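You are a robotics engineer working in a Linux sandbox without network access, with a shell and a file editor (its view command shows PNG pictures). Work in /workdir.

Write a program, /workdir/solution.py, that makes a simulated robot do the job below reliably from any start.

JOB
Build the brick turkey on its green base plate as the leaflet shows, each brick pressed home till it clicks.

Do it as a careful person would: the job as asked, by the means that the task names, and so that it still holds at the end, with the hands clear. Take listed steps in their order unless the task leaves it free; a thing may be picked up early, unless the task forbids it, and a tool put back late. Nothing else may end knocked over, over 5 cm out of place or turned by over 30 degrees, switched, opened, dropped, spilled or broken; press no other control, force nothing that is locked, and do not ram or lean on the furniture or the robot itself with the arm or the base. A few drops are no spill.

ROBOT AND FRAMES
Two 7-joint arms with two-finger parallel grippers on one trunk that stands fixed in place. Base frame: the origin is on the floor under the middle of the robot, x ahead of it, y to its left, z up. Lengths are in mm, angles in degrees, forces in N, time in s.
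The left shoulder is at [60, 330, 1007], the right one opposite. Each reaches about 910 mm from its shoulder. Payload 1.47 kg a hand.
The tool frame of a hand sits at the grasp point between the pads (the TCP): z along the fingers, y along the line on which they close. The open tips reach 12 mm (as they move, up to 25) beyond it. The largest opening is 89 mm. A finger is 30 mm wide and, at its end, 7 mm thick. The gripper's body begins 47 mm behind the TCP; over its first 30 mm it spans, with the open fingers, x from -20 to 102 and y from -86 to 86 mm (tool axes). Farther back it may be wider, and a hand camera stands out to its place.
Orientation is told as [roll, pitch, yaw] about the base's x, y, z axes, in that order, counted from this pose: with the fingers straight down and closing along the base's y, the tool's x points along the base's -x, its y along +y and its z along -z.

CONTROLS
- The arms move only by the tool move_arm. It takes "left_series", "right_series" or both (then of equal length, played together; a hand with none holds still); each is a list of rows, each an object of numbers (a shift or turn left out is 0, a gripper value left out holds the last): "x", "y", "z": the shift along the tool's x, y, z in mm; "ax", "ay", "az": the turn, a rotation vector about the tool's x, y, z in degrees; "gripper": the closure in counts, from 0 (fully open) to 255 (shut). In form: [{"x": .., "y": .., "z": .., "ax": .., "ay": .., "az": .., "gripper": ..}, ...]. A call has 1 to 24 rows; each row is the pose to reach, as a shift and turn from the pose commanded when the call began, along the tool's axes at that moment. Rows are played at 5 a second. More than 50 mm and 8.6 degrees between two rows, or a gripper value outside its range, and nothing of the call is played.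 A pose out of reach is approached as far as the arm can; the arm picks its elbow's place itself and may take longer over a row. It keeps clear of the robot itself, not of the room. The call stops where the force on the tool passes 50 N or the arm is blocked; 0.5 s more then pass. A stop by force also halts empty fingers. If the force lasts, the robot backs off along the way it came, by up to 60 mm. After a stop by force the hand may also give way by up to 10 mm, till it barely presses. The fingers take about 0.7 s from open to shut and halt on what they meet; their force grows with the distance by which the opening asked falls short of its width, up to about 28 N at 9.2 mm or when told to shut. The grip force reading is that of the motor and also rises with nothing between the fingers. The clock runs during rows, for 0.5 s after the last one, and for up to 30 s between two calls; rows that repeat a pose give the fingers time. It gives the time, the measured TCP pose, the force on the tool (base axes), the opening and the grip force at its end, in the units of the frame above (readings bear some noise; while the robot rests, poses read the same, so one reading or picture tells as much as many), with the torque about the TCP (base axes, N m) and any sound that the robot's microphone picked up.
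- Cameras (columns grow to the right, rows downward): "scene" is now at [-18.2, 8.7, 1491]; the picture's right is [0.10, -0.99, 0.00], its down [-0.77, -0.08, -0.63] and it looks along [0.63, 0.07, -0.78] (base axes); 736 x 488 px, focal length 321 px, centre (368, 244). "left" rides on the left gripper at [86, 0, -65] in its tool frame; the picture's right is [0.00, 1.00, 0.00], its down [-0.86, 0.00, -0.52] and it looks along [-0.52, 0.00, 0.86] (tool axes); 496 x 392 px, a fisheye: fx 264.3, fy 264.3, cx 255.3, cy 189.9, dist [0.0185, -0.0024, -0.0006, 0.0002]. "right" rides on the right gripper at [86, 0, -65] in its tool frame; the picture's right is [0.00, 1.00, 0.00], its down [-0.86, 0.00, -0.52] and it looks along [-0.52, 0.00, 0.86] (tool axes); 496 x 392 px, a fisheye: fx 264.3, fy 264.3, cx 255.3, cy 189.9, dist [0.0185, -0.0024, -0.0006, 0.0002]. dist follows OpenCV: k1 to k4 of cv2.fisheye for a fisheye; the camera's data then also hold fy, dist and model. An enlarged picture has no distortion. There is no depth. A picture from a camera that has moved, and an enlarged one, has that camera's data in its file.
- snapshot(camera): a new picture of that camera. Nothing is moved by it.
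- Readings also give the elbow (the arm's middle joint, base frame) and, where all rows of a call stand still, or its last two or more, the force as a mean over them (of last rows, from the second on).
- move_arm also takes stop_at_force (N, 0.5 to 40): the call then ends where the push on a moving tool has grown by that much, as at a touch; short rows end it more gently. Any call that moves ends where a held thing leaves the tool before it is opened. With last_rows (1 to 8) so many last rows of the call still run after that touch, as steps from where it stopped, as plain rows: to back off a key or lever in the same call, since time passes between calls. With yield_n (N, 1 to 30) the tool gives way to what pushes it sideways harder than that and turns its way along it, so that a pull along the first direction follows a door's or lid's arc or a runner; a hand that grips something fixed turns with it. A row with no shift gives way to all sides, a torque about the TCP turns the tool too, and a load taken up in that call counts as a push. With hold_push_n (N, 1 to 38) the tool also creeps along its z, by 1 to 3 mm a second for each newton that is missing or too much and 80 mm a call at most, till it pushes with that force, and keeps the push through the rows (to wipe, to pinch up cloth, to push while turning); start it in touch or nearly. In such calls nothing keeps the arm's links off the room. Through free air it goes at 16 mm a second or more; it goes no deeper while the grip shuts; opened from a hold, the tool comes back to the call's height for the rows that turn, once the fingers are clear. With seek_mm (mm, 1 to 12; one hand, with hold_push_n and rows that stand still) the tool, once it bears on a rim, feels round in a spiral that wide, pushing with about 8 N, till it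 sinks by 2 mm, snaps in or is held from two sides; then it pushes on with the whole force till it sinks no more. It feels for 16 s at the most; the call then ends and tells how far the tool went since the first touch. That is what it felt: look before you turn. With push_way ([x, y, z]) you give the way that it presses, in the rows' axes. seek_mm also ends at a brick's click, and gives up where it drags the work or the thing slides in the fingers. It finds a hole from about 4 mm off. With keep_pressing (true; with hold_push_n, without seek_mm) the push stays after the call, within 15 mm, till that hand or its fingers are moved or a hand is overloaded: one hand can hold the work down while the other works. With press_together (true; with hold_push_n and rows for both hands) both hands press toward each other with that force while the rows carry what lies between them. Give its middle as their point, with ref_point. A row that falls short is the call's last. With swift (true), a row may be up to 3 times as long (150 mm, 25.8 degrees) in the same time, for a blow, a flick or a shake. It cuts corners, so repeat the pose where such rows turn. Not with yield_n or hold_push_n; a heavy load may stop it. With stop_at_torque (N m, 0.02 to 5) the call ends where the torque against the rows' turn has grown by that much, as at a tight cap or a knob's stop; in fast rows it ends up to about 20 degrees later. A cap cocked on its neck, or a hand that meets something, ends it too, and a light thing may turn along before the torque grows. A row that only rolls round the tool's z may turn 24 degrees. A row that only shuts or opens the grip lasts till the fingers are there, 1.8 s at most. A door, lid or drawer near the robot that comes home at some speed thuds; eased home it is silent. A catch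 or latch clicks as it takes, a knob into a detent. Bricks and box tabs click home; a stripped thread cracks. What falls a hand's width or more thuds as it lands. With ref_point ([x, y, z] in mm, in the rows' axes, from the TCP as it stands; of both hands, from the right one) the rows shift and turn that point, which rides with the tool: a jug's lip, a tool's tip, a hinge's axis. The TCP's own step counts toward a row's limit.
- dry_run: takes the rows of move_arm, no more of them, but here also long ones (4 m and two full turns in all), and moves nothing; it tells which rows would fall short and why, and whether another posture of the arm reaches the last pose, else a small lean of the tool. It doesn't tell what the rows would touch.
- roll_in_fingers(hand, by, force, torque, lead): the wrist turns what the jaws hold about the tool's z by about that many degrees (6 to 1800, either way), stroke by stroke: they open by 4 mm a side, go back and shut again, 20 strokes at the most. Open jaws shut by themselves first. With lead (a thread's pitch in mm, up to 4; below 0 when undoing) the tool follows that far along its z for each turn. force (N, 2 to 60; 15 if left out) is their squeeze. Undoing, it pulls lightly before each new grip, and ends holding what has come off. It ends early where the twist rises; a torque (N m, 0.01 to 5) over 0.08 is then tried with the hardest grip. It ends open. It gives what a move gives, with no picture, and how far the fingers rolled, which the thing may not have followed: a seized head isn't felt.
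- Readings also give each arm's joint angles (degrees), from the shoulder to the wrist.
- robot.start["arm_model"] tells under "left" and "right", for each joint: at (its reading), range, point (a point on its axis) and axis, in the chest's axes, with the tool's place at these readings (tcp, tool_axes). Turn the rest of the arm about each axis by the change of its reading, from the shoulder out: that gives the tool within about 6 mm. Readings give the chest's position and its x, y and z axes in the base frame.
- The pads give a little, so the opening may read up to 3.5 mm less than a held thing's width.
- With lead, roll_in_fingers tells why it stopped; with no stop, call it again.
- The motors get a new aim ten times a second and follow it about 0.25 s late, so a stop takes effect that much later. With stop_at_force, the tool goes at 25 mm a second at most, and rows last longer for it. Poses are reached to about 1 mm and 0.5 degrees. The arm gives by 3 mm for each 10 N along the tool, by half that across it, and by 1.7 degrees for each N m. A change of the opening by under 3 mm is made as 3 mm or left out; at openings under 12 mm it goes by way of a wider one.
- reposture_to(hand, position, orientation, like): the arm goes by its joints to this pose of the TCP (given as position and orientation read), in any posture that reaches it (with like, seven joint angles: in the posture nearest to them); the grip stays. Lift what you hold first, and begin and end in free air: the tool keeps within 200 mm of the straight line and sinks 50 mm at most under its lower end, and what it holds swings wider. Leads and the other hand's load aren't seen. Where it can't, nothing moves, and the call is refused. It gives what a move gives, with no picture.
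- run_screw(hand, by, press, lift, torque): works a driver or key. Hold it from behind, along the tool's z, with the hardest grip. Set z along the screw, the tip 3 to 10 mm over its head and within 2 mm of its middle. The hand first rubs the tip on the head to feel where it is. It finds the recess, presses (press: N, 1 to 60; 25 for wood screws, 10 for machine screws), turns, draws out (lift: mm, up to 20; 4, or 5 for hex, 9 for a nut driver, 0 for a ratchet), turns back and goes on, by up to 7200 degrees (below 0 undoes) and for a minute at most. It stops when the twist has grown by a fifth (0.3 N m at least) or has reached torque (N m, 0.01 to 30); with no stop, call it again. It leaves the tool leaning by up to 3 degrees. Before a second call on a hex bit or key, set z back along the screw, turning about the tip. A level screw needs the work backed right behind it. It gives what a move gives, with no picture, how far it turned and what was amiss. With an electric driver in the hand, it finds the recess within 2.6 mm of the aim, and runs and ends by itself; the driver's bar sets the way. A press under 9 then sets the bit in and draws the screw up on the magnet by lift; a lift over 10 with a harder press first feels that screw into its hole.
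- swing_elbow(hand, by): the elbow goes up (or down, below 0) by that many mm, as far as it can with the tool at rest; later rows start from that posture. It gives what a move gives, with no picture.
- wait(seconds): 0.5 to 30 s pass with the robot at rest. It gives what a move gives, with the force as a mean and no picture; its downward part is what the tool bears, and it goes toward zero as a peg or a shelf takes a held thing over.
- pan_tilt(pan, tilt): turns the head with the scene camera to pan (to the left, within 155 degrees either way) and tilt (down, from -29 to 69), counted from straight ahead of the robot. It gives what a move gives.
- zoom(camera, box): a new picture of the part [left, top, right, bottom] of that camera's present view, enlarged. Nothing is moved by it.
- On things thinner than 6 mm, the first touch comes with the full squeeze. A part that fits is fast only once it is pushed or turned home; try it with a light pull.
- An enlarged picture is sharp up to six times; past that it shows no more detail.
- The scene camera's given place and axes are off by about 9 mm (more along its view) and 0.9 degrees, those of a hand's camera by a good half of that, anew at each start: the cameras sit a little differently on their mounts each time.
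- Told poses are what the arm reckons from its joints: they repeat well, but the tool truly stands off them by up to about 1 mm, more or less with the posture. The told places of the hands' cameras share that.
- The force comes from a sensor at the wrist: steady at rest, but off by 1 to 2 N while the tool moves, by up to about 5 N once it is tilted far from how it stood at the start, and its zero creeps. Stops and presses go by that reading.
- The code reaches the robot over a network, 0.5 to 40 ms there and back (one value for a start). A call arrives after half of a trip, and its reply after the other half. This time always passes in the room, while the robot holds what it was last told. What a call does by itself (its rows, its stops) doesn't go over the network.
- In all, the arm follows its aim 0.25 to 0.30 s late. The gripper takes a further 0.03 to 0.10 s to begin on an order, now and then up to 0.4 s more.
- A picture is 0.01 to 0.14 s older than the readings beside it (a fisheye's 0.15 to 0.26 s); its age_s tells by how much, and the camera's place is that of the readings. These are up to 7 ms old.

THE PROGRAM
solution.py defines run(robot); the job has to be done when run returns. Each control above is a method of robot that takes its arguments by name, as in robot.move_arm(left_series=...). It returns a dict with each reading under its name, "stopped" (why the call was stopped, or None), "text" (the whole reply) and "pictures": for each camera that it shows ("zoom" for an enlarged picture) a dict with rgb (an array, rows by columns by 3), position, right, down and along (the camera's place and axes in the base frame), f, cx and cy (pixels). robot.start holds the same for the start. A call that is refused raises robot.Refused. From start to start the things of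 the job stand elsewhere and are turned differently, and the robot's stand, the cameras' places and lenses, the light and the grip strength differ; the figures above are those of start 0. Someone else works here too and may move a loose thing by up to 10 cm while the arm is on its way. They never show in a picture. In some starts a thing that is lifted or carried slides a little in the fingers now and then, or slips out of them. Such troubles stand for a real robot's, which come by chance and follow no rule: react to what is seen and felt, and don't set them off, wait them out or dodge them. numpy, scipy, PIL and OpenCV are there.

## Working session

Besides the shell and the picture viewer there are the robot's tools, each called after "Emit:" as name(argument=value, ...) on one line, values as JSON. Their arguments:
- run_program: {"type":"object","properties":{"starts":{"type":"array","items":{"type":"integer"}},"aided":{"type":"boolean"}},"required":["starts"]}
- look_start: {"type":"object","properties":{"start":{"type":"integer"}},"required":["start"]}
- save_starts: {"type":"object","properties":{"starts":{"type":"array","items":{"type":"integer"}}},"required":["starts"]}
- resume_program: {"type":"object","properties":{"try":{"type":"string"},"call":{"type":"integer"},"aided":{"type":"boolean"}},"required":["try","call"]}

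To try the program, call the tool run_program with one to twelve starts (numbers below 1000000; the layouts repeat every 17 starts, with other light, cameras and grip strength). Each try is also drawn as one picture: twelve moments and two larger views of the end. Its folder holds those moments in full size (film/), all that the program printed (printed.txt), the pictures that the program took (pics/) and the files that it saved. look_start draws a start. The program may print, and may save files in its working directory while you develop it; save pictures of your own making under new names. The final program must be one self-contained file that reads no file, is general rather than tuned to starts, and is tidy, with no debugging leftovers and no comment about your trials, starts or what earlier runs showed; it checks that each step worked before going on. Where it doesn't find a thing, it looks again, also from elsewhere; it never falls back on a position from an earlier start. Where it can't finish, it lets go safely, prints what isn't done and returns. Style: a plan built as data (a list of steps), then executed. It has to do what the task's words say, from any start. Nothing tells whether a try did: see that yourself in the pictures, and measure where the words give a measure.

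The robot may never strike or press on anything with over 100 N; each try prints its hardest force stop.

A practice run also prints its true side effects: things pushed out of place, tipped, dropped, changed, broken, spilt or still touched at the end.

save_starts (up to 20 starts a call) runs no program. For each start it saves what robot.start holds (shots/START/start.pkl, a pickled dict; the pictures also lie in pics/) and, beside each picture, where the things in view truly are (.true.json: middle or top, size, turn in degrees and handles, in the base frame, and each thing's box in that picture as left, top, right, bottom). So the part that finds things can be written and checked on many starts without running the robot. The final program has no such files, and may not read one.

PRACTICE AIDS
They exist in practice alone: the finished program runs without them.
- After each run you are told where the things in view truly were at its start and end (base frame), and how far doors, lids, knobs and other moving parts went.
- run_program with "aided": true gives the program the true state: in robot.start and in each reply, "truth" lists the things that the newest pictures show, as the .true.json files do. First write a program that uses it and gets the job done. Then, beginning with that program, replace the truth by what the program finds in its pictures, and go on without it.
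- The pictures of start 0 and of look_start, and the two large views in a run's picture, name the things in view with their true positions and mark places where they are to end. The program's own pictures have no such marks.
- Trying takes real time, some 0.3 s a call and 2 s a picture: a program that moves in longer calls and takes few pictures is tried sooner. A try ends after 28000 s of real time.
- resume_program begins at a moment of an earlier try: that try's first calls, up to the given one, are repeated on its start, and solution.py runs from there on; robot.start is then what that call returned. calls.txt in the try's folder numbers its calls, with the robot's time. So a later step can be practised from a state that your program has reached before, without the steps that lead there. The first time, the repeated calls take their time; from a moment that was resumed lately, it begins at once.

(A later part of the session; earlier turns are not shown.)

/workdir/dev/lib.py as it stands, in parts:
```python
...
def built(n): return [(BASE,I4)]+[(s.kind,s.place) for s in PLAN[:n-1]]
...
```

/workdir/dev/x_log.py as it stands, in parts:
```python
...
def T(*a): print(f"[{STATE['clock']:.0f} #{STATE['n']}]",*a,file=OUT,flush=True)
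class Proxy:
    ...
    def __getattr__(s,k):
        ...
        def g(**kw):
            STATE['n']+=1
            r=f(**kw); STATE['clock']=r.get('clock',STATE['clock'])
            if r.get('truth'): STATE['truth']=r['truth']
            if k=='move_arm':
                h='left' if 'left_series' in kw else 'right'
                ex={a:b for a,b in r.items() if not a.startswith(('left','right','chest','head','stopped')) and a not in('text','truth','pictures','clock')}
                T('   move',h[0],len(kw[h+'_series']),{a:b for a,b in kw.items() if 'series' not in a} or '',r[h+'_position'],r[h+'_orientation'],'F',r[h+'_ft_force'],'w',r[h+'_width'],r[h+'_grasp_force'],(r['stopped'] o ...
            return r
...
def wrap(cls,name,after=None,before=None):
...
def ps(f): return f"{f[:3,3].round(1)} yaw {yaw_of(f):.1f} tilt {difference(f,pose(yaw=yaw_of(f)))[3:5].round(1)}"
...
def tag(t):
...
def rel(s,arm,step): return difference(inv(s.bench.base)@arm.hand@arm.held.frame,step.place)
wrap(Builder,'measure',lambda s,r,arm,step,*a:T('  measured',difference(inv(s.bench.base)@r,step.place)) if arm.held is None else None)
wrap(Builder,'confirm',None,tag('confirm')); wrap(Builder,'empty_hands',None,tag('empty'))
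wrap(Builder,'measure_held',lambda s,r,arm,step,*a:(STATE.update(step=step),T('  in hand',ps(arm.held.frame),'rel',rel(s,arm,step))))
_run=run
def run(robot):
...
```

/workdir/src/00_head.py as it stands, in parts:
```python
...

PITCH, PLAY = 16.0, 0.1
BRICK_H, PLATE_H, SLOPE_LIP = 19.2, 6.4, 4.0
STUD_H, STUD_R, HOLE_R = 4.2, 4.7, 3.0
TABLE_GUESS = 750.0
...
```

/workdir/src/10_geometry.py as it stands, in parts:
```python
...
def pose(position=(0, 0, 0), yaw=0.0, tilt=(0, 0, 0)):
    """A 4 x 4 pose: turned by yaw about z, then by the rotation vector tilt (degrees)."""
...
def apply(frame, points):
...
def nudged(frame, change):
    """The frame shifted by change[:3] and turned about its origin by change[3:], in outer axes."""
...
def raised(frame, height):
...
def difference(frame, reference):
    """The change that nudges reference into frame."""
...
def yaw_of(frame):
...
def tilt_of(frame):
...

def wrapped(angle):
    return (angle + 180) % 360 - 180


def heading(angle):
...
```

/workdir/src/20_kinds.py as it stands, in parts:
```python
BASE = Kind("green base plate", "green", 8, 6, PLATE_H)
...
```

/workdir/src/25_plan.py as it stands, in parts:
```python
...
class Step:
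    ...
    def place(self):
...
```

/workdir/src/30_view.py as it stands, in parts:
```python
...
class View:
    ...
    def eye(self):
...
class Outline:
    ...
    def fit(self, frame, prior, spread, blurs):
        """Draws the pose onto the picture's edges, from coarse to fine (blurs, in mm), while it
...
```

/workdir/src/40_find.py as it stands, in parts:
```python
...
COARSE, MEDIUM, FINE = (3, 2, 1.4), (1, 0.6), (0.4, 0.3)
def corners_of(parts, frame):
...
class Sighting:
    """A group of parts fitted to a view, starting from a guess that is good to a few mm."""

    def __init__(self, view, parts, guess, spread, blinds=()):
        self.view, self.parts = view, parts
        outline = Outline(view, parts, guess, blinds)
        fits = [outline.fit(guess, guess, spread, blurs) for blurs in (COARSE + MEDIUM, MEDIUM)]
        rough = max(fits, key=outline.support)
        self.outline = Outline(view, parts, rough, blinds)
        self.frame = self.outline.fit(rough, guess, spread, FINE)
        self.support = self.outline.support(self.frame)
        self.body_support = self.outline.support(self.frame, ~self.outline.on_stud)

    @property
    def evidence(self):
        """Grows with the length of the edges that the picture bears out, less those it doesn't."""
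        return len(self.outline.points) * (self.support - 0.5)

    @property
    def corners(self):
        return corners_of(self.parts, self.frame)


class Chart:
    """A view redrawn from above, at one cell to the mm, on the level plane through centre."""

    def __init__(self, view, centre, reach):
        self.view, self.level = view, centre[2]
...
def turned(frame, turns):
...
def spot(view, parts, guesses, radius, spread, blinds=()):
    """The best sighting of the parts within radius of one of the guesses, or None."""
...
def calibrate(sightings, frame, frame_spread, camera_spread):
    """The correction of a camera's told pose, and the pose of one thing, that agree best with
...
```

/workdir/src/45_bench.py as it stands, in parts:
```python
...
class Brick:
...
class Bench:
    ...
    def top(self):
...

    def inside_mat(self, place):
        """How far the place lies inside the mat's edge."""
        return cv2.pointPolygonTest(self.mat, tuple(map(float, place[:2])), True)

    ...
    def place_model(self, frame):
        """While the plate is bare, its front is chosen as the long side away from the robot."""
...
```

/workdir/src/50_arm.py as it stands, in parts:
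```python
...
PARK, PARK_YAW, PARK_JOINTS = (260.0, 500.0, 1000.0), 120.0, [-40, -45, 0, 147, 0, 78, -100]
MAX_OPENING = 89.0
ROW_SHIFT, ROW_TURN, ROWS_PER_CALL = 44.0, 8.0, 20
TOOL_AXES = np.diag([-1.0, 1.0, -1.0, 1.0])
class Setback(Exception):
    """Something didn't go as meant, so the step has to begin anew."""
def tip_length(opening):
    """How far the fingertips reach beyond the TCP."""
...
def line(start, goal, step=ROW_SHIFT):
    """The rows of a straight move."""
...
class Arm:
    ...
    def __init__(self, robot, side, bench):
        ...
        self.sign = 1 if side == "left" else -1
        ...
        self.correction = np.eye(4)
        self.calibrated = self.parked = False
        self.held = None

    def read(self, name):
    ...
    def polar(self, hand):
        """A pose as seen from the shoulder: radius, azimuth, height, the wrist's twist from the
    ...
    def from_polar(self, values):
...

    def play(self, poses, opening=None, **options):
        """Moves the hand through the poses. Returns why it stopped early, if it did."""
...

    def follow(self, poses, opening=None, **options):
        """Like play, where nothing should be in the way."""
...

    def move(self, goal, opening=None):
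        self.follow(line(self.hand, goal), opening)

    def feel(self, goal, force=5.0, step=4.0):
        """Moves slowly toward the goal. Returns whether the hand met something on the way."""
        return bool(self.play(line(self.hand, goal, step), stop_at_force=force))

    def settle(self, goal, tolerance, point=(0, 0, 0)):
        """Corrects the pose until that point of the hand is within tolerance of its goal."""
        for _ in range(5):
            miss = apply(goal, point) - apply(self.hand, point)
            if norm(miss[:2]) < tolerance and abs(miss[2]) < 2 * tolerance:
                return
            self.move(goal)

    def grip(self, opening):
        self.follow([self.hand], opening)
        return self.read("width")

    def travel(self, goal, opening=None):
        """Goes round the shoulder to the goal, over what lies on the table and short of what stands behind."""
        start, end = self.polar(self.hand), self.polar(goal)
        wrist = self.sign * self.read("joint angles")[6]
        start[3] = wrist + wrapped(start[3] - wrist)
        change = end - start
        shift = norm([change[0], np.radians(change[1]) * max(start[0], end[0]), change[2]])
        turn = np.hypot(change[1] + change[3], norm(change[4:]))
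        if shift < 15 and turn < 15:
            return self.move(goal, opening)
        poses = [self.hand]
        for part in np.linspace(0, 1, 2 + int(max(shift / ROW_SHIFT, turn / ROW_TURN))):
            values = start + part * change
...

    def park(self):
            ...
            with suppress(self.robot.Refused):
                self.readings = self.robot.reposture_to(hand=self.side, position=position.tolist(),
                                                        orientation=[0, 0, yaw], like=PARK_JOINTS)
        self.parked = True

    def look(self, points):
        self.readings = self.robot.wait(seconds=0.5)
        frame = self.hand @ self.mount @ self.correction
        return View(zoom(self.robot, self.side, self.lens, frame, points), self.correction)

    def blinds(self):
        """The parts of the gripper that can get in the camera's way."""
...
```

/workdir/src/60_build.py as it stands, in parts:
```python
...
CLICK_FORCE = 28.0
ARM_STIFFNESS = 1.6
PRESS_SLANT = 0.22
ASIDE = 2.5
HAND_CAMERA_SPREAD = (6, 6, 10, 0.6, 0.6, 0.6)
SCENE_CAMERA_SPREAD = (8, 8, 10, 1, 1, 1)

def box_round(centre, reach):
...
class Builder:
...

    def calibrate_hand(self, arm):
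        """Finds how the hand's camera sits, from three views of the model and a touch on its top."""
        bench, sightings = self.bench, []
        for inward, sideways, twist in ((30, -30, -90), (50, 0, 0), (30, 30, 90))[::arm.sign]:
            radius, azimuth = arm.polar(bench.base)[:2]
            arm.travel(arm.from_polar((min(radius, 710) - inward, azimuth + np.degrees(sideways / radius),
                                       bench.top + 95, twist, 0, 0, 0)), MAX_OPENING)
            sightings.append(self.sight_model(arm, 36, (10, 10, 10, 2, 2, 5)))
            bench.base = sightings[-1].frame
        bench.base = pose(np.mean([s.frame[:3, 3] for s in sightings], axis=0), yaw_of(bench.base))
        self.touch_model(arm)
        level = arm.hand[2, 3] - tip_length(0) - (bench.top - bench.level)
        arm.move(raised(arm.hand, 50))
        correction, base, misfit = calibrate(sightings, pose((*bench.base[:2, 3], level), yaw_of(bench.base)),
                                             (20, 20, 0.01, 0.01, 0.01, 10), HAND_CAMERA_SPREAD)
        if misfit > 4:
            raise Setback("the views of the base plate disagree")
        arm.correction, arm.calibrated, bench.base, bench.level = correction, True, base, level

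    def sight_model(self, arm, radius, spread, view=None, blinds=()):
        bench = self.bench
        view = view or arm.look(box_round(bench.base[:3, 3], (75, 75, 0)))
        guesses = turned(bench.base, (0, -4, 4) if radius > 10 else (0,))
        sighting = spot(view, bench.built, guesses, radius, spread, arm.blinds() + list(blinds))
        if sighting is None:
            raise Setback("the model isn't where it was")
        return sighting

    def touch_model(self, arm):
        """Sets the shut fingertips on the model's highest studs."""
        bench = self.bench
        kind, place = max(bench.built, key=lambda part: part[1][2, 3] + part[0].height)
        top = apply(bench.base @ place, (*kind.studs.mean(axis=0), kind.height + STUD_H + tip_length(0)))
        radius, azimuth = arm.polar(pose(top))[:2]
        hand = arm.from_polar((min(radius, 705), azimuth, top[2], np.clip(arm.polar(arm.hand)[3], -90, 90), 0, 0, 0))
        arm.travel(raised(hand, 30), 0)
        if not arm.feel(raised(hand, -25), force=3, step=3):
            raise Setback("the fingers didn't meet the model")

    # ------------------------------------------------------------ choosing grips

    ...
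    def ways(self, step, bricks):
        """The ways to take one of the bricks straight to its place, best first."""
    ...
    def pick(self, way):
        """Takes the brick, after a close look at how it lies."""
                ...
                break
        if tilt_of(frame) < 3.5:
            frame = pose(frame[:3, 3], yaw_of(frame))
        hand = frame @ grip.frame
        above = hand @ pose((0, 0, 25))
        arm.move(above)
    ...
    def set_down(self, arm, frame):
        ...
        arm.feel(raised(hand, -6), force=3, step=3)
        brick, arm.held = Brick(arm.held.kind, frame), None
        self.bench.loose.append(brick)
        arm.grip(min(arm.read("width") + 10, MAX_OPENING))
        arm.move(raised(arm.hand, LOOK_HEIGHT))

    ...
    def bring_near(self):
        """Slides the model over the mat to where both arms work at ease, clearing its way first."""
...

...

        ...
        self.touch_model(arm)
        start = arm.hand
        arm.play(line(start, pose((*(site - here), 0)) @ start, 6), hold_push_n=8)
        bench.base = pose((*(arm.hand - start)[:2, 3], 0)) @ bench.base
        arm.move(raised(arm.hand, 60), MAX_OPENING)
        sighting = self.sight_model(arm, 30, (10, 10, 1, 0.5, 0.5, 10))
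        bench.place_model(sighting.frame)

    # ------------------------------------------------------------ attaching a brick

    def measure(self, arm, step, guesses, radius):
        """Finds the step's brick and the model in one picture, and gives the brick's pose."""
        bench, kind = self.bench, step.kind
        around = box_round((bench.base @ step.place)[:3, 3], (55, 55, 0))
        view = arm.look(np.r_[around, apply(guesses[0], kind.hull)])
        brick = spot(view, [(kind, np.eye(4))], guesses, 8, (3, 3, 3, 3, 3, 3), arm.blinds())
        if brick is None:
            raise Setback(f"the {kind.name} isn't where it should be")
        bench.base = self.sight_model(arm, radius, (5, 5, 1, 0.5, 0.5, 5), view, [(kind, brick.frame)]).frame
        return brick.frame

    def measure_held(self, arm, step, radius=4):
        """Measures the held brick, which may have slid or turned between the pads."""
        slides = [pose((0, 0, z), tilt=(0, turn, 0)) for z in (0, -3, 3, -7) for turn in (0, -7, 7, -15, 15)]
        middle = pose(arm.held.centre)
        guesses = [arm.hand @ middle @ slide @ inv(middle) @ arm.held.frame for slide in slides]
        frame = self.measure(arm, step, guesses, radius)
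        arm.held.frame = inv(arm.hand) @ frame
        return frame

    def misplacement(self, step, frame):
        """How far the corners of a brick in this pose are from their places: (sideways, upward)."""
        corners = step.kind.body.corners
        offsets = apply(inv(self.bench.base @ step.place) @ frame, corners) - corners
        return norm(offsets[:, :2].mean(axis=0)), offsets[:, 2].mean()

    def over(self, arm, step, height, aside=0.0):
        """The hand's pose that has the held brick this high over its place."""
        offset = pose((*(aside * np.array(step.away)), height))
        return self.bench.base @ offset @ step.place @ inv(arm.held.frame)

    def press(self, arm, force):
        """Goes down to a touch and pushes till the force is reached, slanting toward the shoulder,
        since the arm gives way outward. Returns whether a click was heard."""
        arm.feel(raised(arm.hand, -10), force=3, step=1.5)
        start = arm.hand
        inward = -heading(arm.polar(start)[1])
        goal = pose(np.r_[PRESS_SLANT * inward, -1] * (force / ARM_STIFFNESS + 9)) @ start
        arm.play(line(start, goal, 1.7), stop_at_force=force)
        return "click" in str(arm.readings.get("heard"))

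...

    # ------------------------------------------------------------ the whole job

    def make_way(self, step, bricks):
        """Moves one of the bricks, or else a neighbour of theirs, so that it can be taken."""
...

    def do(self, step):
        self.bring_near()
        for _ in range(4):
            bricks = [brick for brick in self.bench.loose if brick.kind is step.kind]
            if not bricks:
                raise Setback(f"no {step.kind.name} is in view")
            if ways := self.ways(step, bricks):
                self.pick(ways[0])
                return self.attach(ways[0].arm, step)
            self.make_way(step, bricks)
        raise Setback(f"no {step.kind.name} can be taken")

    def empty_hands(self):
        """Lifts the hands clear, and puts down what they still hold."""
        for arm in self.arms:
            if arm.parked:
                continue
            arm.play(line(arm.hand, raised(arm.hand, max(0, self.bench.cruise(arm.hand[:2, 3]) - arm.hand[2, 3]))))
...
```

```bash
cd /workdir && python3 - <<'E'
import re
def sub(f,a,b,n=1):
    s=open(f).read(); assert s.count(a)>=1,(f,a); open(f,'w').write(s.replace(a,b) if n==0 else s.replace(a,b,n))
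sub('src/00_head.py','PITCH, PLAY = 16.0, 0.1','PITCH, PLAY = 16.0, 0.3')
sub('src/00_head.py','19.2, 6.4, 4.0','19.2, 6.4, 6.8')
sub('src/00_head.py','4.2, 4.7, 3.0','4.15, 4.6, 2.9')
# steadied
sub('src/40_find.py','''    @property
    def corners(self):
        return corners_of(self.parts, self.frame)
''','''    @property
    def corners(self):
        return corners_of(self.parts, self.frame)

    def steadied(self, expected, tilt_limit, height_limit=0.0):
        """The pose fitted anew with the expected tilt and height, as far as they lie within these
        limits of what was seen: a picture tells them less well than the rest."""
        change = difference(self.frame, expected)
        if norm(change[3:5]) > tilt_limit:
            return self.frame
        free = np.array([1, 1, abs(change[2]) > height_limit, 0, 0, 1])
        guess = nudged(expected, change * free)
        return self.outline.fit(guess, guess, np.where(free, 3, 0.03), MEDIUM + FINE)
''')
sub('src/10_geometry.py','''def wrapped(angle):''','''def levelled(frame, height):
    return pose((*frame[:2, 3], height), yaw_of(frame))


def wrapped(angle):''')
# arm
sub('src/50_arm.py','''        self.calibrated = self.parked = False
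        self.held = None
''','''        self.calibrated = self.parked = False
        self.aim, self.held, self.clicks = self.hand, None, 0
''')
s=open('src/50_arm.py').read()
a=s.index('    def play(self'); b=s.index('    def follow(self')
s=s[:a]+'''    def note(self, readings, aim):
        """Takes in a reply, and keeps track of the commanded pose, from which rows are counted.
        The arm reaches that pose only roughly, so the readings correct it only bit by bit."""
        self.readings = readings
        self.clicks += "click" in str(readings.get("heard"))
        miss = difference(self.hand, aim)
        pushing, astray = norm(self.read("ft_force")) > 5, norm(miss[:3]) > 2.5 or norm(miss[3:]) > 1.3
        self.aim = nudged(aim, miss * (0 if pushing else 1 if astray else 0.2))

    def play(self, poses, opening=None, **options):
        """Moves the hand through the poses. Returns why it stopped early, if it did."""
        self.parked = False
        grip = {} if opening is None else {"gripper": round(255 * (1 - opening / MAX_OPENING))}
        for first in range(0, len(poses), ROWS_PER_CALL):
            batch, back = poses[first:][:ROWS_PER_CALL], TOOL_AXES @ inv(self.aim)
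            changes = [difference(back @ goal @ TOOL_AXES, np.eye(4)) for goal in batch]
            rows = [dict(zip(("x", "y", "z", "ax", "ay", "az"), map(float, c)), **grip) for c in changes]
            self.readings = self.robot.move_arm(**{f"{self.side}_series": rows}, **options)
            if stopped := self.readings["stopped"]:
                way, made = difference(batch[-1], self.aim), difference(self.hand, self.aim)
                self.note(self.readings, nudged(self.aim, way * (made[:3] @ way[:3]) / (way[:3] @ way[:3] + 1e-6)))
                return stopped
            self.note(self.readings, batch[-1])
        return None

'''+s[b:]
a=s.index('    def move(self'); b=s.index('    def travel(self')
s=s[:a]+'''    def move(self, goal, opening=None):
        self.follow(line(self.aim, goal), opening)

    def feel(self, goal, force=5.0, step=4.0):
        """Moves slowly toward the goal. Returns whether the hand met something on the way."""
        return bool(self.play(line(self.aim, goal, step), stop_at_force=force))

    def settle(self, goal, tolerance, point=(0, 0, 0)):
        """Comes down on the goal afresh until that point of the hand is within tolerance of its
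        place, since the arm doesn't make steps under a mm."""
        for _ in range(5):
            if norm((apply(goal, point) - apply(self.hand, point))[:2]) < tolerance:
                return
            self.follow([raised(goal, 4), goal])

    def grip(self, opening):
        self.follow([self.hand], opening)
        return self.read("width")

    def let_go(self, play):
        """Opens the fingers by this much, and gives the brick that they held."""
        brick, self.held = Brick(self.held.kind, self.hand @ self.held.frame), None
        self.bench.loose.append(brick)
        self.grip(min(self.read("width") + play, MAX_OPENING))
        return brick

'''+s[b:]
s=s.replace('''                self.readings = self.robot.reposture_to(hand=self.side, position=position.tolist(),
                                                        orientation=[0, 0, yaw], like=PARK_JOINTS)
''','''                self.note(self.robot.reposture_to(hand=self.side, position=position.tolist(),
                                                  orientation=[0, 0, yaw], like=PARK_JOINTS), pose(position, yaw))
''')
s=s.replace("        self.readings = self.robot.wait(seconds=0.5)\n","        self.note(self.robot.wait(seconds=0.5), self.aim)\n")
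s=s.replace("        poses = [self.hand]\n        for part","        poses = [self.aim]\n        for part")
s=s.replace("start, end = self.polar(self.hand), self.polar(goal)","start, end = self.polar(self.aim), self.polar(goal)")
open('src/50_arm.py','w').write(s)

f='src/60_build.py'; s=open(f).read()
a=s.index('    def calibrate_hand('); b=s.index('    def touch_model(')
s=s[:a]+'''    def calibrate_hand(self, arm):
        """Finds how the hand's camera sits, from three views of the model and a touch on its top."""
        bench, sightings = self.bench, []

        def go(inward, sideways, twist, height):
            radius, azimuth = arm.polar(bench.base)[:2]
            arm.travel(arm.from_polar((min(radius, 710) - inward, azimuth + np.degrees(sideways / radius),
                                       bench.top + height, twist, 0, 0, 0)), MAX_OPENING)

        stations = ((30, -30, -90), (50, 0, 0), (30, 30, 90))[::arm.sign]
        if not any(other.calibrated for other in self.arms):
            go(*stations[0], 160)
            self.find_level(arm)
        for station in stations:
            go(*station, 95)
            sightings.append(self.sight_model(arm, 30, (10, 10, 10, 2, 2, 5)))
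            bench.base = sightings[-1].frame
        bench.base = pose(np.mean([s.frame[:3, 3] for s in sightings], axis=0), yaw_of(bench.base))
        self.touch_model(arm)
        level = arm.hand[2, 3] - tip_length(0) - (bench.top - bench.level)
        arm.move(raised(arm.hand, 50))
        correction, base, misfit = calibrate(sightings, levelled(bench.base, level),
                                             (20, 20, 0.01, 0.01, 0.01, 10), HAND_CAMERA_SPREAD)
        if misfit > 4:
            raise Setback("the views of the base plate disagree")
        arm.correction, arm.calibrated, bench.base, bench.level = correction, True, base, level

    def find_level(self, arm):
        """Finds the plate at any height near that which the head's camera gave."""
        bench = self.bench
        view = arm.look(box_round(bench.base[:3, 3], (110, 110, 0)))
        sightings = [spot(view, bench.built, turned(raised(bench.base, height), (0, -4, 4)), 60,
                          (10, 10, 15, 2, 2, 5), arm.blinds()) for height in range(-60, 61, 20)]
        best = max(filter(None, sightings), key=lambda sighting: sighting.support, default=None)
        if best is None:
            raise Setback("the base plate isn't where it was")
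        bench.base, bench.level = best.frame, best.frame[2, 3]

    def sight_model(self, arm, radius, spread, view=None, blinds=()):
        bench = self.bench
        view = view or arm.look(box_round(bench.base[:3, 3], (75, 75, 0)))
        guesses = turned(bench.base, (0, -4, 4) if radius > 10 else (0,))
        sighting = spot(view, bench.built, guesses, radius, spread, arm.blinds() + list(blinds))
        if sighting is None:
            raise Setback("the model isn't where it was")
        return sighting

    def locate_model(self, arm, radius, view=None, blinds=()):
        bench = self.bench
        sighting = self.sight_model(arm, radius, (5, 5, 1, 0.5, 0.5, 5), view, blinds)
        bench.base = sighting.steadied(levelled(bench.base, bench.level), np.inf)

'''+s[b:]
s=s.replace('''        if tilt_of(frame) < 3.5:
            frame = pose(frame[:3, 3], yaw_of(frame))
        hand = frame @ grip.frame
''','''        frame = sighting.steadied(levelled(frame, self.bench.level), 3, 2)
        hand = frame @ grip.frame
''')
s=s.replace('''        brick, arm.held = Brick(arm.held.kind, frame), None
        self.bench.loose.append(brick)
        arm.grip(min(arm.read("width") + 10, MAX_OPENING))
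''','''        arm.let_go(10)
''')
s=s.replace('''        start = arm.hand
        arm.play(line(start, pose((*(site - here), 0)) @ start, 6), hold_push_n=8)
''','''        start = arm.hand
        arm.play([start] * 4 + line(start, pose((*(site - here), 0)) @ start, 6), hold_push_n=8)
''')
s=s.replace('''        sighting = self.sight_model(arm, 30, (10, 10, 1, 0.5, 0.5, 10))
        bench.place_model(sighting.frame)
''','''        self.locate_model(arm, 30)
        bench.place_model(bench.base)
''')
a=s.index('    def measure(self'); b=s.index('    # ------------------------------------------------------------ the whole job')
s=s[:a]+'''    def measure(self, arm, step, guesses, radius):
        """Finds the step's brick and the model in one picture, and gives the brick's sighting."""
        bench, kind = self.bench, step.kind
        around = box_round((bench.base @ step.place)[:3, 3], (55, 55, 0))
        view = arm.look(np.r_[around, apply(guesses[0], kind.hull)])
        brick = spot(view, [(kind, np.eye(4))], guesses, 8, (3, 3, 3, 3, 3, 3), arm.blinds())
        if brick is None:
            raise Setback(f"the {kind.name} isn't where it should be")
        self.locate_model(arm, radius, view, [(kind, brick.frame)])
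        return brick

    def measure_held(self, arm, step):
        """Measures the model and the held brick, which may have slid or turned between the pads."""
        slides = [pose((0, 0, z), tilt=(0, turn, 0)) for z in (0, -3, 3, -7) for turn in (0, -7, 7, -15, 15)]
        middle = pose(arm.held.centre)
        guesses = [arm.hand @ middle @ slide @ inv(middle) @ arm.held.frame for slide in slides]
        sighting = self.measure(arm, step, guesses, 24)
        arm.held.frame = inv(arm.hand) @ sighting.steadied(arm.hand @ arm.held.frame, 2)

    def misplacement(self, step, frame):
        """How far a brick in this pose is from its place: (sideways, upward)."""
        offset = (inv(self.bench.base @ step.place) @ frame)[:3, 3]
        return norm(offset[:2]), offset[2]

    def over(self, arm, step, height, aside):
        """The hand's pose that has the held brick this high over its place."""
        offset = pose((*(aside * np.array(step.away)), height))
        return self.bench.base @ offset @ step.place @ inv(arm.held.frame)

    def press(self, arm, force):
        """Pushes down till the force is reached, slanting toward the shoulder, since the arm
        gives way outward. Returns whether a click was heard."""
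        start, clicks = arm.aim, arm.clicks
        inward = -heading(arm.polar(start)[1])
        goal = pose(np.r_[PRESS_SLANT * inward, -1] * (force / ARM_STIFFNESS + 8)) @ start
        if not arm.play(line(start, goal, 1.8), stop_at_force=force):
            arm.move(arm.hand)
        return arm.clicks > clicks

    def line_up(self, arm, step):
        """Brings the held brick down beside its neighbours, and sets it on its studs. It is in
        line with them if it comes to rest a mm below their tops."""
        bench = self.bench
        clear = max(bench.top - (bench.base @ step.place)[2, 3], STUD_H) + 14
        arm.travel(self.over(arm, step, clear, ASIDE))
        for _ in range(3):
            self.measure_held(arm, step)
            change = difference(self.over(arm, step, clear, ASIDE), arm.hand)
            if norm(change[:3]) < 5 and norm(change[3:]) < 3:
                break
            arm.move(self.over(arm, step, clear, ASIDE))
        arm.follow(line(arm.aim, self.over(arm, step, clear - 4, ASIDE)))
        if arm.feel(self.over(arm, step, HOVER, ASIDE), step=5):
            raise Setback(f"the {step.kind.name} met something on its way down")
        for _ in range(3):
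            arm.settle(self.over(arm, step, HOVER, 0.15), 0.35, arm.held.frame[:3, 3])
            arm.feel(raised(arm.hand, -10), force=2.5, step=1.5)
            sideways, upward = self.misplacement(step, arm.hand @ arm.held.frame)
            if sideways < 0.6 and upward < STUD_H - 0.4:
                return
            arm.follow([raised(arm.hand, 2.5)])
        arm.feel(raised(arm.hand, -10), force=2.5, step=1.5)

    def attach(self, arm, step):
        """Presses the held brick onto its place and lets go. Returns whether it is home."""
        self.line_up(arm, step)
        clicked = self.press(arm, CLICK_FORCE)
        brick = arm.let_go(8)
        return self.drive_home(arm, step, brick, clicked)

    def drive_home(self, arm, step, brick, clicked):
        """Until the brick has clicked, looks how it sits and presses it with the fingertips.
        Returns False if it is off its studs and has to be taken again."""
        bench, hand = self.bench, arm.hand
        for force in (CLICK_FORCE, CLICK_FORCE + 8, None):
            if clicked:
                break
            arm.move(raised(hand, 40))
            seat = bench.base @ step.place
            brick.frame = self.measure(arm, step, [seat, raised(seat, STUD_H)], 8).frame
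            sideways, upward = self.misplacement(step, brick.frame)
            if upward > 2 and (sideways > 1 or force is None):
                return False
            if force:
                seat, opening = bench.base @ step.place, arm.read("width")
                tips = levelled(hand, seat[2, 3] + step.kind.height + 2 * STUD_H + tip_length(0) + 4)
                tips[:2, 3] = apply(bench.base, step.place[:3, 3] + (*step.hand_shift, 0))[:2]
                arm.grip(0)
                arm.move(tips)
                arm.feel(raised(tips, -14), force=3, step=2)
                clicked = self.press(arm, force)
                if not clicked:
                    arm.move(raised(hand, 40))
                    arm.grip(opening)
        bench.loose.remove(brick)
        bench.built.append((step.kind, step.place))
        arm.move(raised(hand, 40))
        return True

'''+s[b:]
a=s.index('    def do(self'); b=s.index('    def empty_hands(')
s=s[:a]+'''    def do(self, step):
        bench = self.bench
        self.bring_near()
        for _ in range(6):
            bricks = [brick for brick in bench.loose if brick.kind is step.kind]
            bricks = [brick for brick in bricks if bench.on_model(brick)] or bricks
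            if not bricks:
                raise Setback(f"no {step.kind.name} is in view")
            if ways := self.ways(step, bricks):
                self.pick(ways[0])
                if self.attach(ways[0].arm, step):
                    return
            else:
                self.make_way(step, bricks)
        raise Setback(f"the {step.kind.name} doesn't go on")

'''+s[b:]
s=s.replace("ARM_STIFFNESS = 1.6\n","ARM_STIFFNESS = 1.25\n").replace("ASIDE = 2.5\n","ASIDE, HOVER = 2.5, STUD_H + 2\n").replace("SCENE_CAMERA_SPREAD = (8, 8, 10, 1, 1, 1)","SCENE_CAMERA_SPREAD = (9, 9, 20, 1, 1, 1)")
open(f,'w').write(s)
sub('src/45_bench.py','''    def inside_mat(self, place):''','''    def on_model(self, brick):
        return (abs(apply(inv(self.base), brick.centre)[:2]) < BASE.half).all()

    def inside_mat(self, place):''')
# dev log
s=open('dev/x_log.py').read()
a=s.index("wrap(Builder,'measure',"); b=s.index("_run=run")
s=s[:a]+'''wrap(Builder,'measure',lambda s,r,arm,step,*a:T('  measured',difference(inv(s.bench.base)@r.frame,step.place)) if arm.held is None else None)
wrap(Builder,'drive_home',lambda s,r,*a:T('  home',r),tag('drive_home')); wrap(Builder,'empty_hands',None,tag('empty')); wrap(Builder,'find_level',None,tag('level'))
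wrap(Builder,'measure_held',lambda s,r,arm,step,*a:(STATE.update(step=step,b=s),T('  in hand',ps(arm.held.frame),'rel',rel(s,arm,step))))
wrap(Builder,'press',lambda s,r,arm,f:T('  PRESSED',STATE['step'],'grip' if arm.held else 'tips','click',r,rel(s,arm,STATE['step']) if arm.held else ''))
wrap(Arm,'feel',lambda arm,r,*a,**k:T('  TOUCH',rel(STATE['b'],arm,STATE['step'])) if arm.held and k.get('force')==2.5 else None)
wrap(Arm,'settle',lambda arm,r,*a,**k:T('  settled',rel(STATE['b'],arm,STATE['step'])) if arm.held else None)
'''+s[b:]
s=s.replace("(r['stopped'] or '')[:150]","(r['stopped'] or '')[:260 if STATE['n']<40 or 'as much as was asked' not in str(r['stopped']) else 18]")
s=s.replace("            if k=='move_arm':","            if k!='move_arm' and r.get('heard'): T('   HEARD in',k,r['heard'])\n            if k=='move_arm':")
open('dev/x_log.py','w').write(s)
E
dev/build.sh dev/x_log.py; nproc; free -g | head -2
```

```text
1446 solution.py
2
               total        used        free      shared  buff/cache   available
Mem:               3           0           3           0           0           3
```

Emit:
run_program(starts=[5,7,6,10], aided=true)

```text
start 5: the program ran to its end; ended at 372 s after 257 calls; force stops 0; side effects: none; picture: runs/019_start5/film.png
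truly, at the start (base frame, mm): green base plate middle [516.0, -42.0, 753.0], turned -172.0 degrees; orange two-by-four building plate middle [626.0, 266.0, 753.0], turned 42.0 degrees; brown two-by-four brick middle [360.0, -195.0, 760.0], turned 29.0 degrees; brown two-by-four brick middle [417.0, -423.0, 760.0], turned -22.0 degrees; red two-by-three brick middle [499.0, -272.0, 760.0], turned -113.0 degrees; red two-by-three brick middle [362.0, 163.0, 760.0], turned 101.0 degrees; brown two-by-four brick middle [482.0, -150.0, 760.0], turned 110.0 degrees; orange two-by-four brick middle [375.0, -285.0, 760.0], turned -106.0 degrees; orange two-by-four brick middle [457.0, 208.0, 760.0], turned 88.0 degrees; yellow two-by-four brick middle [394.0, 350.0, 760.0], turned 89.0 degrees; yellow two-by-two sloped brick middle [346.0, 14.0, 760.0], turned 124.0 degrees; yellow two-by-two sloped brick middle [626.0, 160.0, 760.0], turned -81.0 degrees; red two-by-two brick middle [532.0, 352.0, 760.0], turned 10.0 degrees; yellow two-by-three building plate middle [522.0, 448.0, 745.0], turned -146.0 degrees; brown two-by-two brick middle [484.0, 98.0, 760.0], turned 90.0 degrees; black round brick middle [433.0, 81.0, 760.0], turned -75.0 degrees
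truly, at the end (base frame, mm): green base plate middle [513.0, -47.0, 753.0], turned -176.0 degrees; orange two-by-four building plate middle [515.0, -79.0, 760.0], turned 4.0 degrees; brown two-by-four brick middle [510.0, -15.0, 766.0], turned 4.0 degrees; brown two-by-four brick middle [513.0, -47.0, 785.0], turned 4.0 degrees; red two-by-three brick middle [534.0, -13.0, 785.0], turned -176.0 degrees; red two-by-three brick middle [486.0, -17.0, 785.0], turned 4.0 degrees; brown two-by-four brick middle [513.0, -47.0, 766.0], turned -176.0 degrees; orange two-by-four brick middle [478.0, -17.0, 804.0], turned 4.0 degrees; orange two-by-four brick middle [542.0, -12.0, 805.0], turned 4.0 degrees; yellow two-by-four brick middle [510.0, -15.0, 824.0], turned 4.0 degrees; yellow two-by-two sloped brick middle [462.0, -19.0, 824.0], turned -176.0 degrees; yellow two-by-two sloped brick middle [626.0, 160.0, 760.0], turned -81.0 degrees; red two-by-two brick middle [532.0, 352.0, 760.0], turned 10.0 degrees; yellow two-by-three building plate middle [522.0, 448.0, 745.0], turned -146.0 degrees; brown two-by-two brick middle [485.0, 98.0, 760.0], turned 90.0 degrees; black round brick middle [434.0, 81.0, 760.0], turned -75.0 degrees
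[363 #250] step 7 (yellow sloped brick): no yellow sloped brick can be taken
[370 #255] step 7 (yellow sloped brick): the base plate isn't in view
[370 #257] step 7 (yellow sloped brick): the base plate isn't in view
Not done: step 7 (yellow sloped brick), step 8 (red 2x2 brick), step 9 (yellow 2x3 plate), step 10 (brown 2x2 brick), step 11 (black round brick)

start 7: the program ran to its end; ended at 224 s after 146 calls; force stops 0; side effects: none; picture: runs/019_start7/film.png
truly, at the start (base frame, mm): green base plate middle [564.0, -7.0, 753.0], turned -154.0 degrees; orange two-by-four building plate middle [509.0, 227.0, 753.0], turned 89.0 degrees; brown two-by-four brick middle [464.0, -157.0, 760.0], turned 160.0 degrees; brown two-by-four brick middle [554.0, -401.0, 760.0], turned -87.0 degrees; red two-by-three brick middle [629.0, -231.0, 760.0], turned 66.0 degrees; red two-by-three brick middle [661.0, 207.0, 760.0], turned 94.0 degrees; brown two-by-four brick middle [636.0, -154.0, 760.0], turned 64.0 degrees; orange two-by-four brick middle [483.0, -407.0, 760.0], turned -149.0 degrees; orange two-by-four brick middle [574.0, 212.0, 760.0], turned 88.0 degrees; yellow two-by-four brick middle [698.0, 370.0, 760.0], turned -110.0 degrees; yellow two-by-two sloped brick middle [442.0, 363.0, 756.0], turned 83.0 degrees; yellow two-by-two sloped brick middle [724.0, 175.0, 760.0], turned 160.0 degrees; red two-by-two brick middle [601.0, 420.0, 752.0], turned -6.0 degrees; yellow two-by-three building plate middle [707.0, 276.0, 753.0], turned 117.0 degrees; brown two-by-two brick middle [641.0, 106.0, 760.0], turned 90.0 degrees; black round brick middle [573.0, 126.0, 760.0], turned -92.0 degrees
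truly, at the end (base frame, mm): green base plate middle [562.0, -6.0, 753.0], turned -154.0 degrees; orange two-by-four building plate middle [576.0, -35.0, 760.0], turned 26.0 degrees; brown two-by-four brick middle [562.0, -6.0, 766.0], turned -154.0 degrees; brown two-by-four brick middle [575.0, -341.0, 760.0], turned -98.0 degrees; red two-by-three brick middle [527.0, 12.0, 785.0], turned 26.0 degrees; red two-by-three brick middle [570.0, 33.0, 785.0], turned 26.0 degrees; brown two-by-four brick middle [549.0, 23.0, 766.0], turned 26.0 degrees; orange two-by-four brick middle [483.0, -407.0, 760.0], turned -149.0 degrees; orange two-by-four brick middle [574.0, 212.0, 760.0], turned 88.0 degrees; yellow two-by-four brick middle [698.0, 370.0, 760.0], turned -110.0 degrees; yellow two-by-two sloped brick middle [442.0, 363.0, 756.0], turned 83.0 degrees; yellow two-by-two sloped brick middle [724.0, 175.0, 760.0], turned 160.0 degrees; red two-by-two brick middle [601.0, 420.0, 752.0], turned -6.0 degrees; yellow two-by-three building plate middle [707.0, 276.0, 753.0], turned 117.0 degrees; brown two-by-two brick middle [642.0, 106.0, 760.0], turned 90.0 degrees; black round brick middle [573.0, 126.0, 760.0], turned -92.0 degrees
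[217 #139] step 5 (brown 2x4 brick): stopped in row 7 (right hand): the held thing left the tool; the commanded pose is now the measured one
[222 #144] step 5 (brown 2x4 brick): the base plate isn't in view
[222 #146] step 5 (brown 2x4 brick): the base plate isn't in view
Not done: step 5 (brown 2x4 brick), step 6 (orange 2x4 brick), step 6 (orange 2x4 brick), step 7 (yellow 2x4 brick), step 7 (yellow sloped brick), step 7 (yellow sloped brick), step 8 (red 2x2 brick), step 9 (yellow 2x3 plate), step 10 (brown 2x2 brick), step 11 (black round brick)

start 6: the program ran to its end; ended at 454 s after 308 calls; force stops 0; side effects: none; picture: runs/019_start6/film.png
truly, at the start (base frame, mm): green base plate middle [457.0, -39.0, 753.0], turned -98.0 degrees; orange two-by-four building plate middle [408.0, 155.0, 753.0], turned -94.0 degrees; brown two-by-four brick middle [386.0, -211.0, 760.0], turned -6.0 degrees; brown two-by-four brick middle [438.0, -427.0, 760.0], turned 10.0 degrees; red two-by-three brick middle [524.0, -317.0, 760.0], turned 28.0 degrees; red two-by-three brick middle [513.0, 151.0, 760.0], turned 41.0 degrees; brown two-by-four brick middle [494.0, -197.0, 760.0], turned 126.0 degrees; orange two-by-four brick middle [379.0, -315.0, 760.0], turned -103.0 degrees; orange two-by-four brick middle [590.0, 113.0, 760.0], turned 148.0 degrees; yellow two-by-four brick middle [566.0, 293.0, 760.0], turned 36.0 degrees; yellow two-by-two sloped brick middle [413.0, 88.0, 760.0], turned 85.0 degrees; yellow two-by-two sloped brick middle [630.0, 195.0, 760.0], turned 32.0 degrees; red two-by-two brick middle [516.0, 367.0, 752.0], turned -96.0 degrees; yellow two-by-three building plate middle [485.0, 282.0, 753.0], turned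 -41.0 degrees; brown two-by-two brick middle [572.0, 48.0, 760.0], turned 16.0 degrees; black round brick middle [482.0, 66.0, 760.0], turned -94.0 degrees
truly, at the end (base frame, mm): green base plate middle [455.0, -35.0, 753.0], turned -97.0 degrees; orange two-by-four building plate middle [487.0, -39.0, 760.0], turned -97.0 degrees; brown two-by-four brick middle [455.0, -35.0, 766.0], turned 83.0 degrees; brown two-by-four brick middle [455.0, -35.0, 785.0], turned 83.0 degrees; red two-by-three brick middle [427.0, -7.0, 785.0], turned 83.0 degrees; red two-by-three brick middle [421.0, -54.0, 786.0], turned 83.0 degrees; brown two-by-four brick middle [424.0, -31.0, 766.0], turned 83.0 degrees; orange two-by-four brick middle [420.0, -62.0, 805.0], turned -97.0 degrees; orange two-by-four brick middle [428.0, 1.0, 804.0], turned 83.0 degrees; yellow two-by-four brick middle [424.0, -30.0, 824.0], turned 83.0 degrees; yellow two-by-two sloped brick middle [430.0, 17.0, 824.0], turned 83.0 degrees; yellow two-by-two sloped brick middle [418.0, -78.0, 824.0], turned -97.0 degrees; red two-by-two brick middle [455.0, -35.0, 805.0], turned 173.0 degrees; yellow two-by-three building plate middle [501.0, 298.0, 753.0], turned -46.0 degrees; brown two-by-two brick middle [572.0, 48.0, 760.0], turned 16.0 degrees; black round brick middle [482.0, 66.0, 760.0], turned -94.0 degrees
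[304 #202] step 7 (yellow 2x4 brick): the yellow 2x4 brick isn't where it was
[447 #302] step 9 (yellow 2x3 plate): the fingers didn't close on the yellow 2x3 plate
[451 #306] step 9 (yellow 2x3 plate): the base plate isn't in view
[451 #308] step 9 (yellow 2x3 plate): the base plate isn't in view
Not done: step 9 (yellow 2x3 plate), step 10 (brown 2x2 brick), step 11 (black round brick)

start 10: the program ran to its end; ended at 162 s after 98 calls; force stops 0; side effects: none; picture: runs/019_start10/film.png
truly, at the start (base frame, mm): green base plate middle [555.0, -25.0, 753.0], turned 90.0 degrees; orange two-by-four building plate middle [459.0, 227.0, 753.0], turned 89.0 degrees; brown two-by-four brick middle [427.0, -194.0, 760.0], turned 117.0 degrees; brown two-by-four brick middle [503.0, -499.0, 752.0], turned 151.0 degrees; red two-by-three brick middle [481.0, -275.0, 760.0], turned -61.0 degrees; red two-by-three brick middle [620.0, 267.0, 760.0], turned 120.0 degrees; brown two-by-four brick middle [556.0, -137.0, 760.0], turned 121.0 degrees; orange two-by-four brick middle [617.0, -273.0, 760.0], turned 139.0 degrees; orange two-by-four brick middle [550.0, 193.0, 760.0], turned 161.0 degrees; yellow two-by-four brick middle [683.0, 311.0, 760.0], turned -100.0 degrees; yellow two-by-two sloped brick middle [396.0, 203.0, 757.0], turned -111.0 degrees; yellow two-by-two sloped brick middle [625.0, 197.0, 760.0], turned 176.0 degrees; red two-by-two brick middle [622.0, 341.0, 760.0], turned -167.0 degrees; yellow two-by-three building plate middle [643.0, 431.0, 745.0], turned 23.0 degrees; brown two-by-two brick middle [610.0, 93.0, 760.0], turned -88.0 degrees; black round brick middle [499.0, 83.0, 760.0], turned 115.0 degrees
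truly, at the end (base frame, mm): green base plate middle [555.0, -26.0, 753.0], turned 90.0 degrees; orange two-by-four building plate middle [541.0, 98.0, 753.0], turned 68.0 degrees; brown two-by-four brick middle [427.0, -194.0, 760.0], turned 117.0 degrees; brown two-by-four brick middle [503.0, -499.0, 752.0], turned 151.0 degrees; red two-by-three brick middle [481.0, -275.0, 760.0], turned -60.0 degrees; red two-by-three brick middle [620.0, 267.0, 760.0], turned 120.0 degrees; brown two-by-four brick middle [556.0, -137.0, 760.0], turned 121.0 degrees; orange two-by-four brick middle [617.0, -273.0, 760.0], turned 139.0 degrees; orange two-by-four brick middle [550.0, 193.0, 760.0], turned 162.0 degrees; yellow two-by-four brick middle [683.0, 311.0, 760.0], turned -100.0 degrees; yellow two-by-two sloped brick middle [396.0, 203.0, 757.0], turned -111.0 degrees; yellow two-by-two sloped brick middle [625.0, 197.0, 760.0], turned 176.0 degrees; red two-by-two brick middle [622.0, 341.0, 760.0], turned -167.0 degrees; yellow two-by-three building plate middle [643.0, 431.0, 745.0], turned 23.0 degrees; brown two-by-two brick middle [610.0, 93.0, 760.0], turned -88.0 degrees; black round brick middle [499.0, 83.0, 760.0], turned 116.0 degrees
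[84 #54] step 2 (orange 2x4 plate): the fingers didn't close on the orange 2x4 plate
[126 #79] step 2 (orange 2x4 plate): stopped in row 7 (right hand): the held thing left the tool; the commanded pose is now the measured one
[155 #95] step 2 (orange 2x4 plate): the fingers didn't close on the orange 2x4 plate
Not done: step 2 (orange 2x4 plate), step 3 (brown 2x4 brick), step 3 (brown 2x4 brick), step 4 (red 2x3 brick), step 4 (red 2x3 brick), step 5 (brown 2x4 brick), step 6 (orange 2x4 brick), step 6 (orange 2x4 brick), step 7 (yellow 2x4 brick), step 7 (yellow sloped brick), step 7 (yellow sloped brick), step 8 (red 2x2 brick), step 9 (yellow 2x3 plate), step 10 (brown 2x2 brick), step 11 (black round brick)
```

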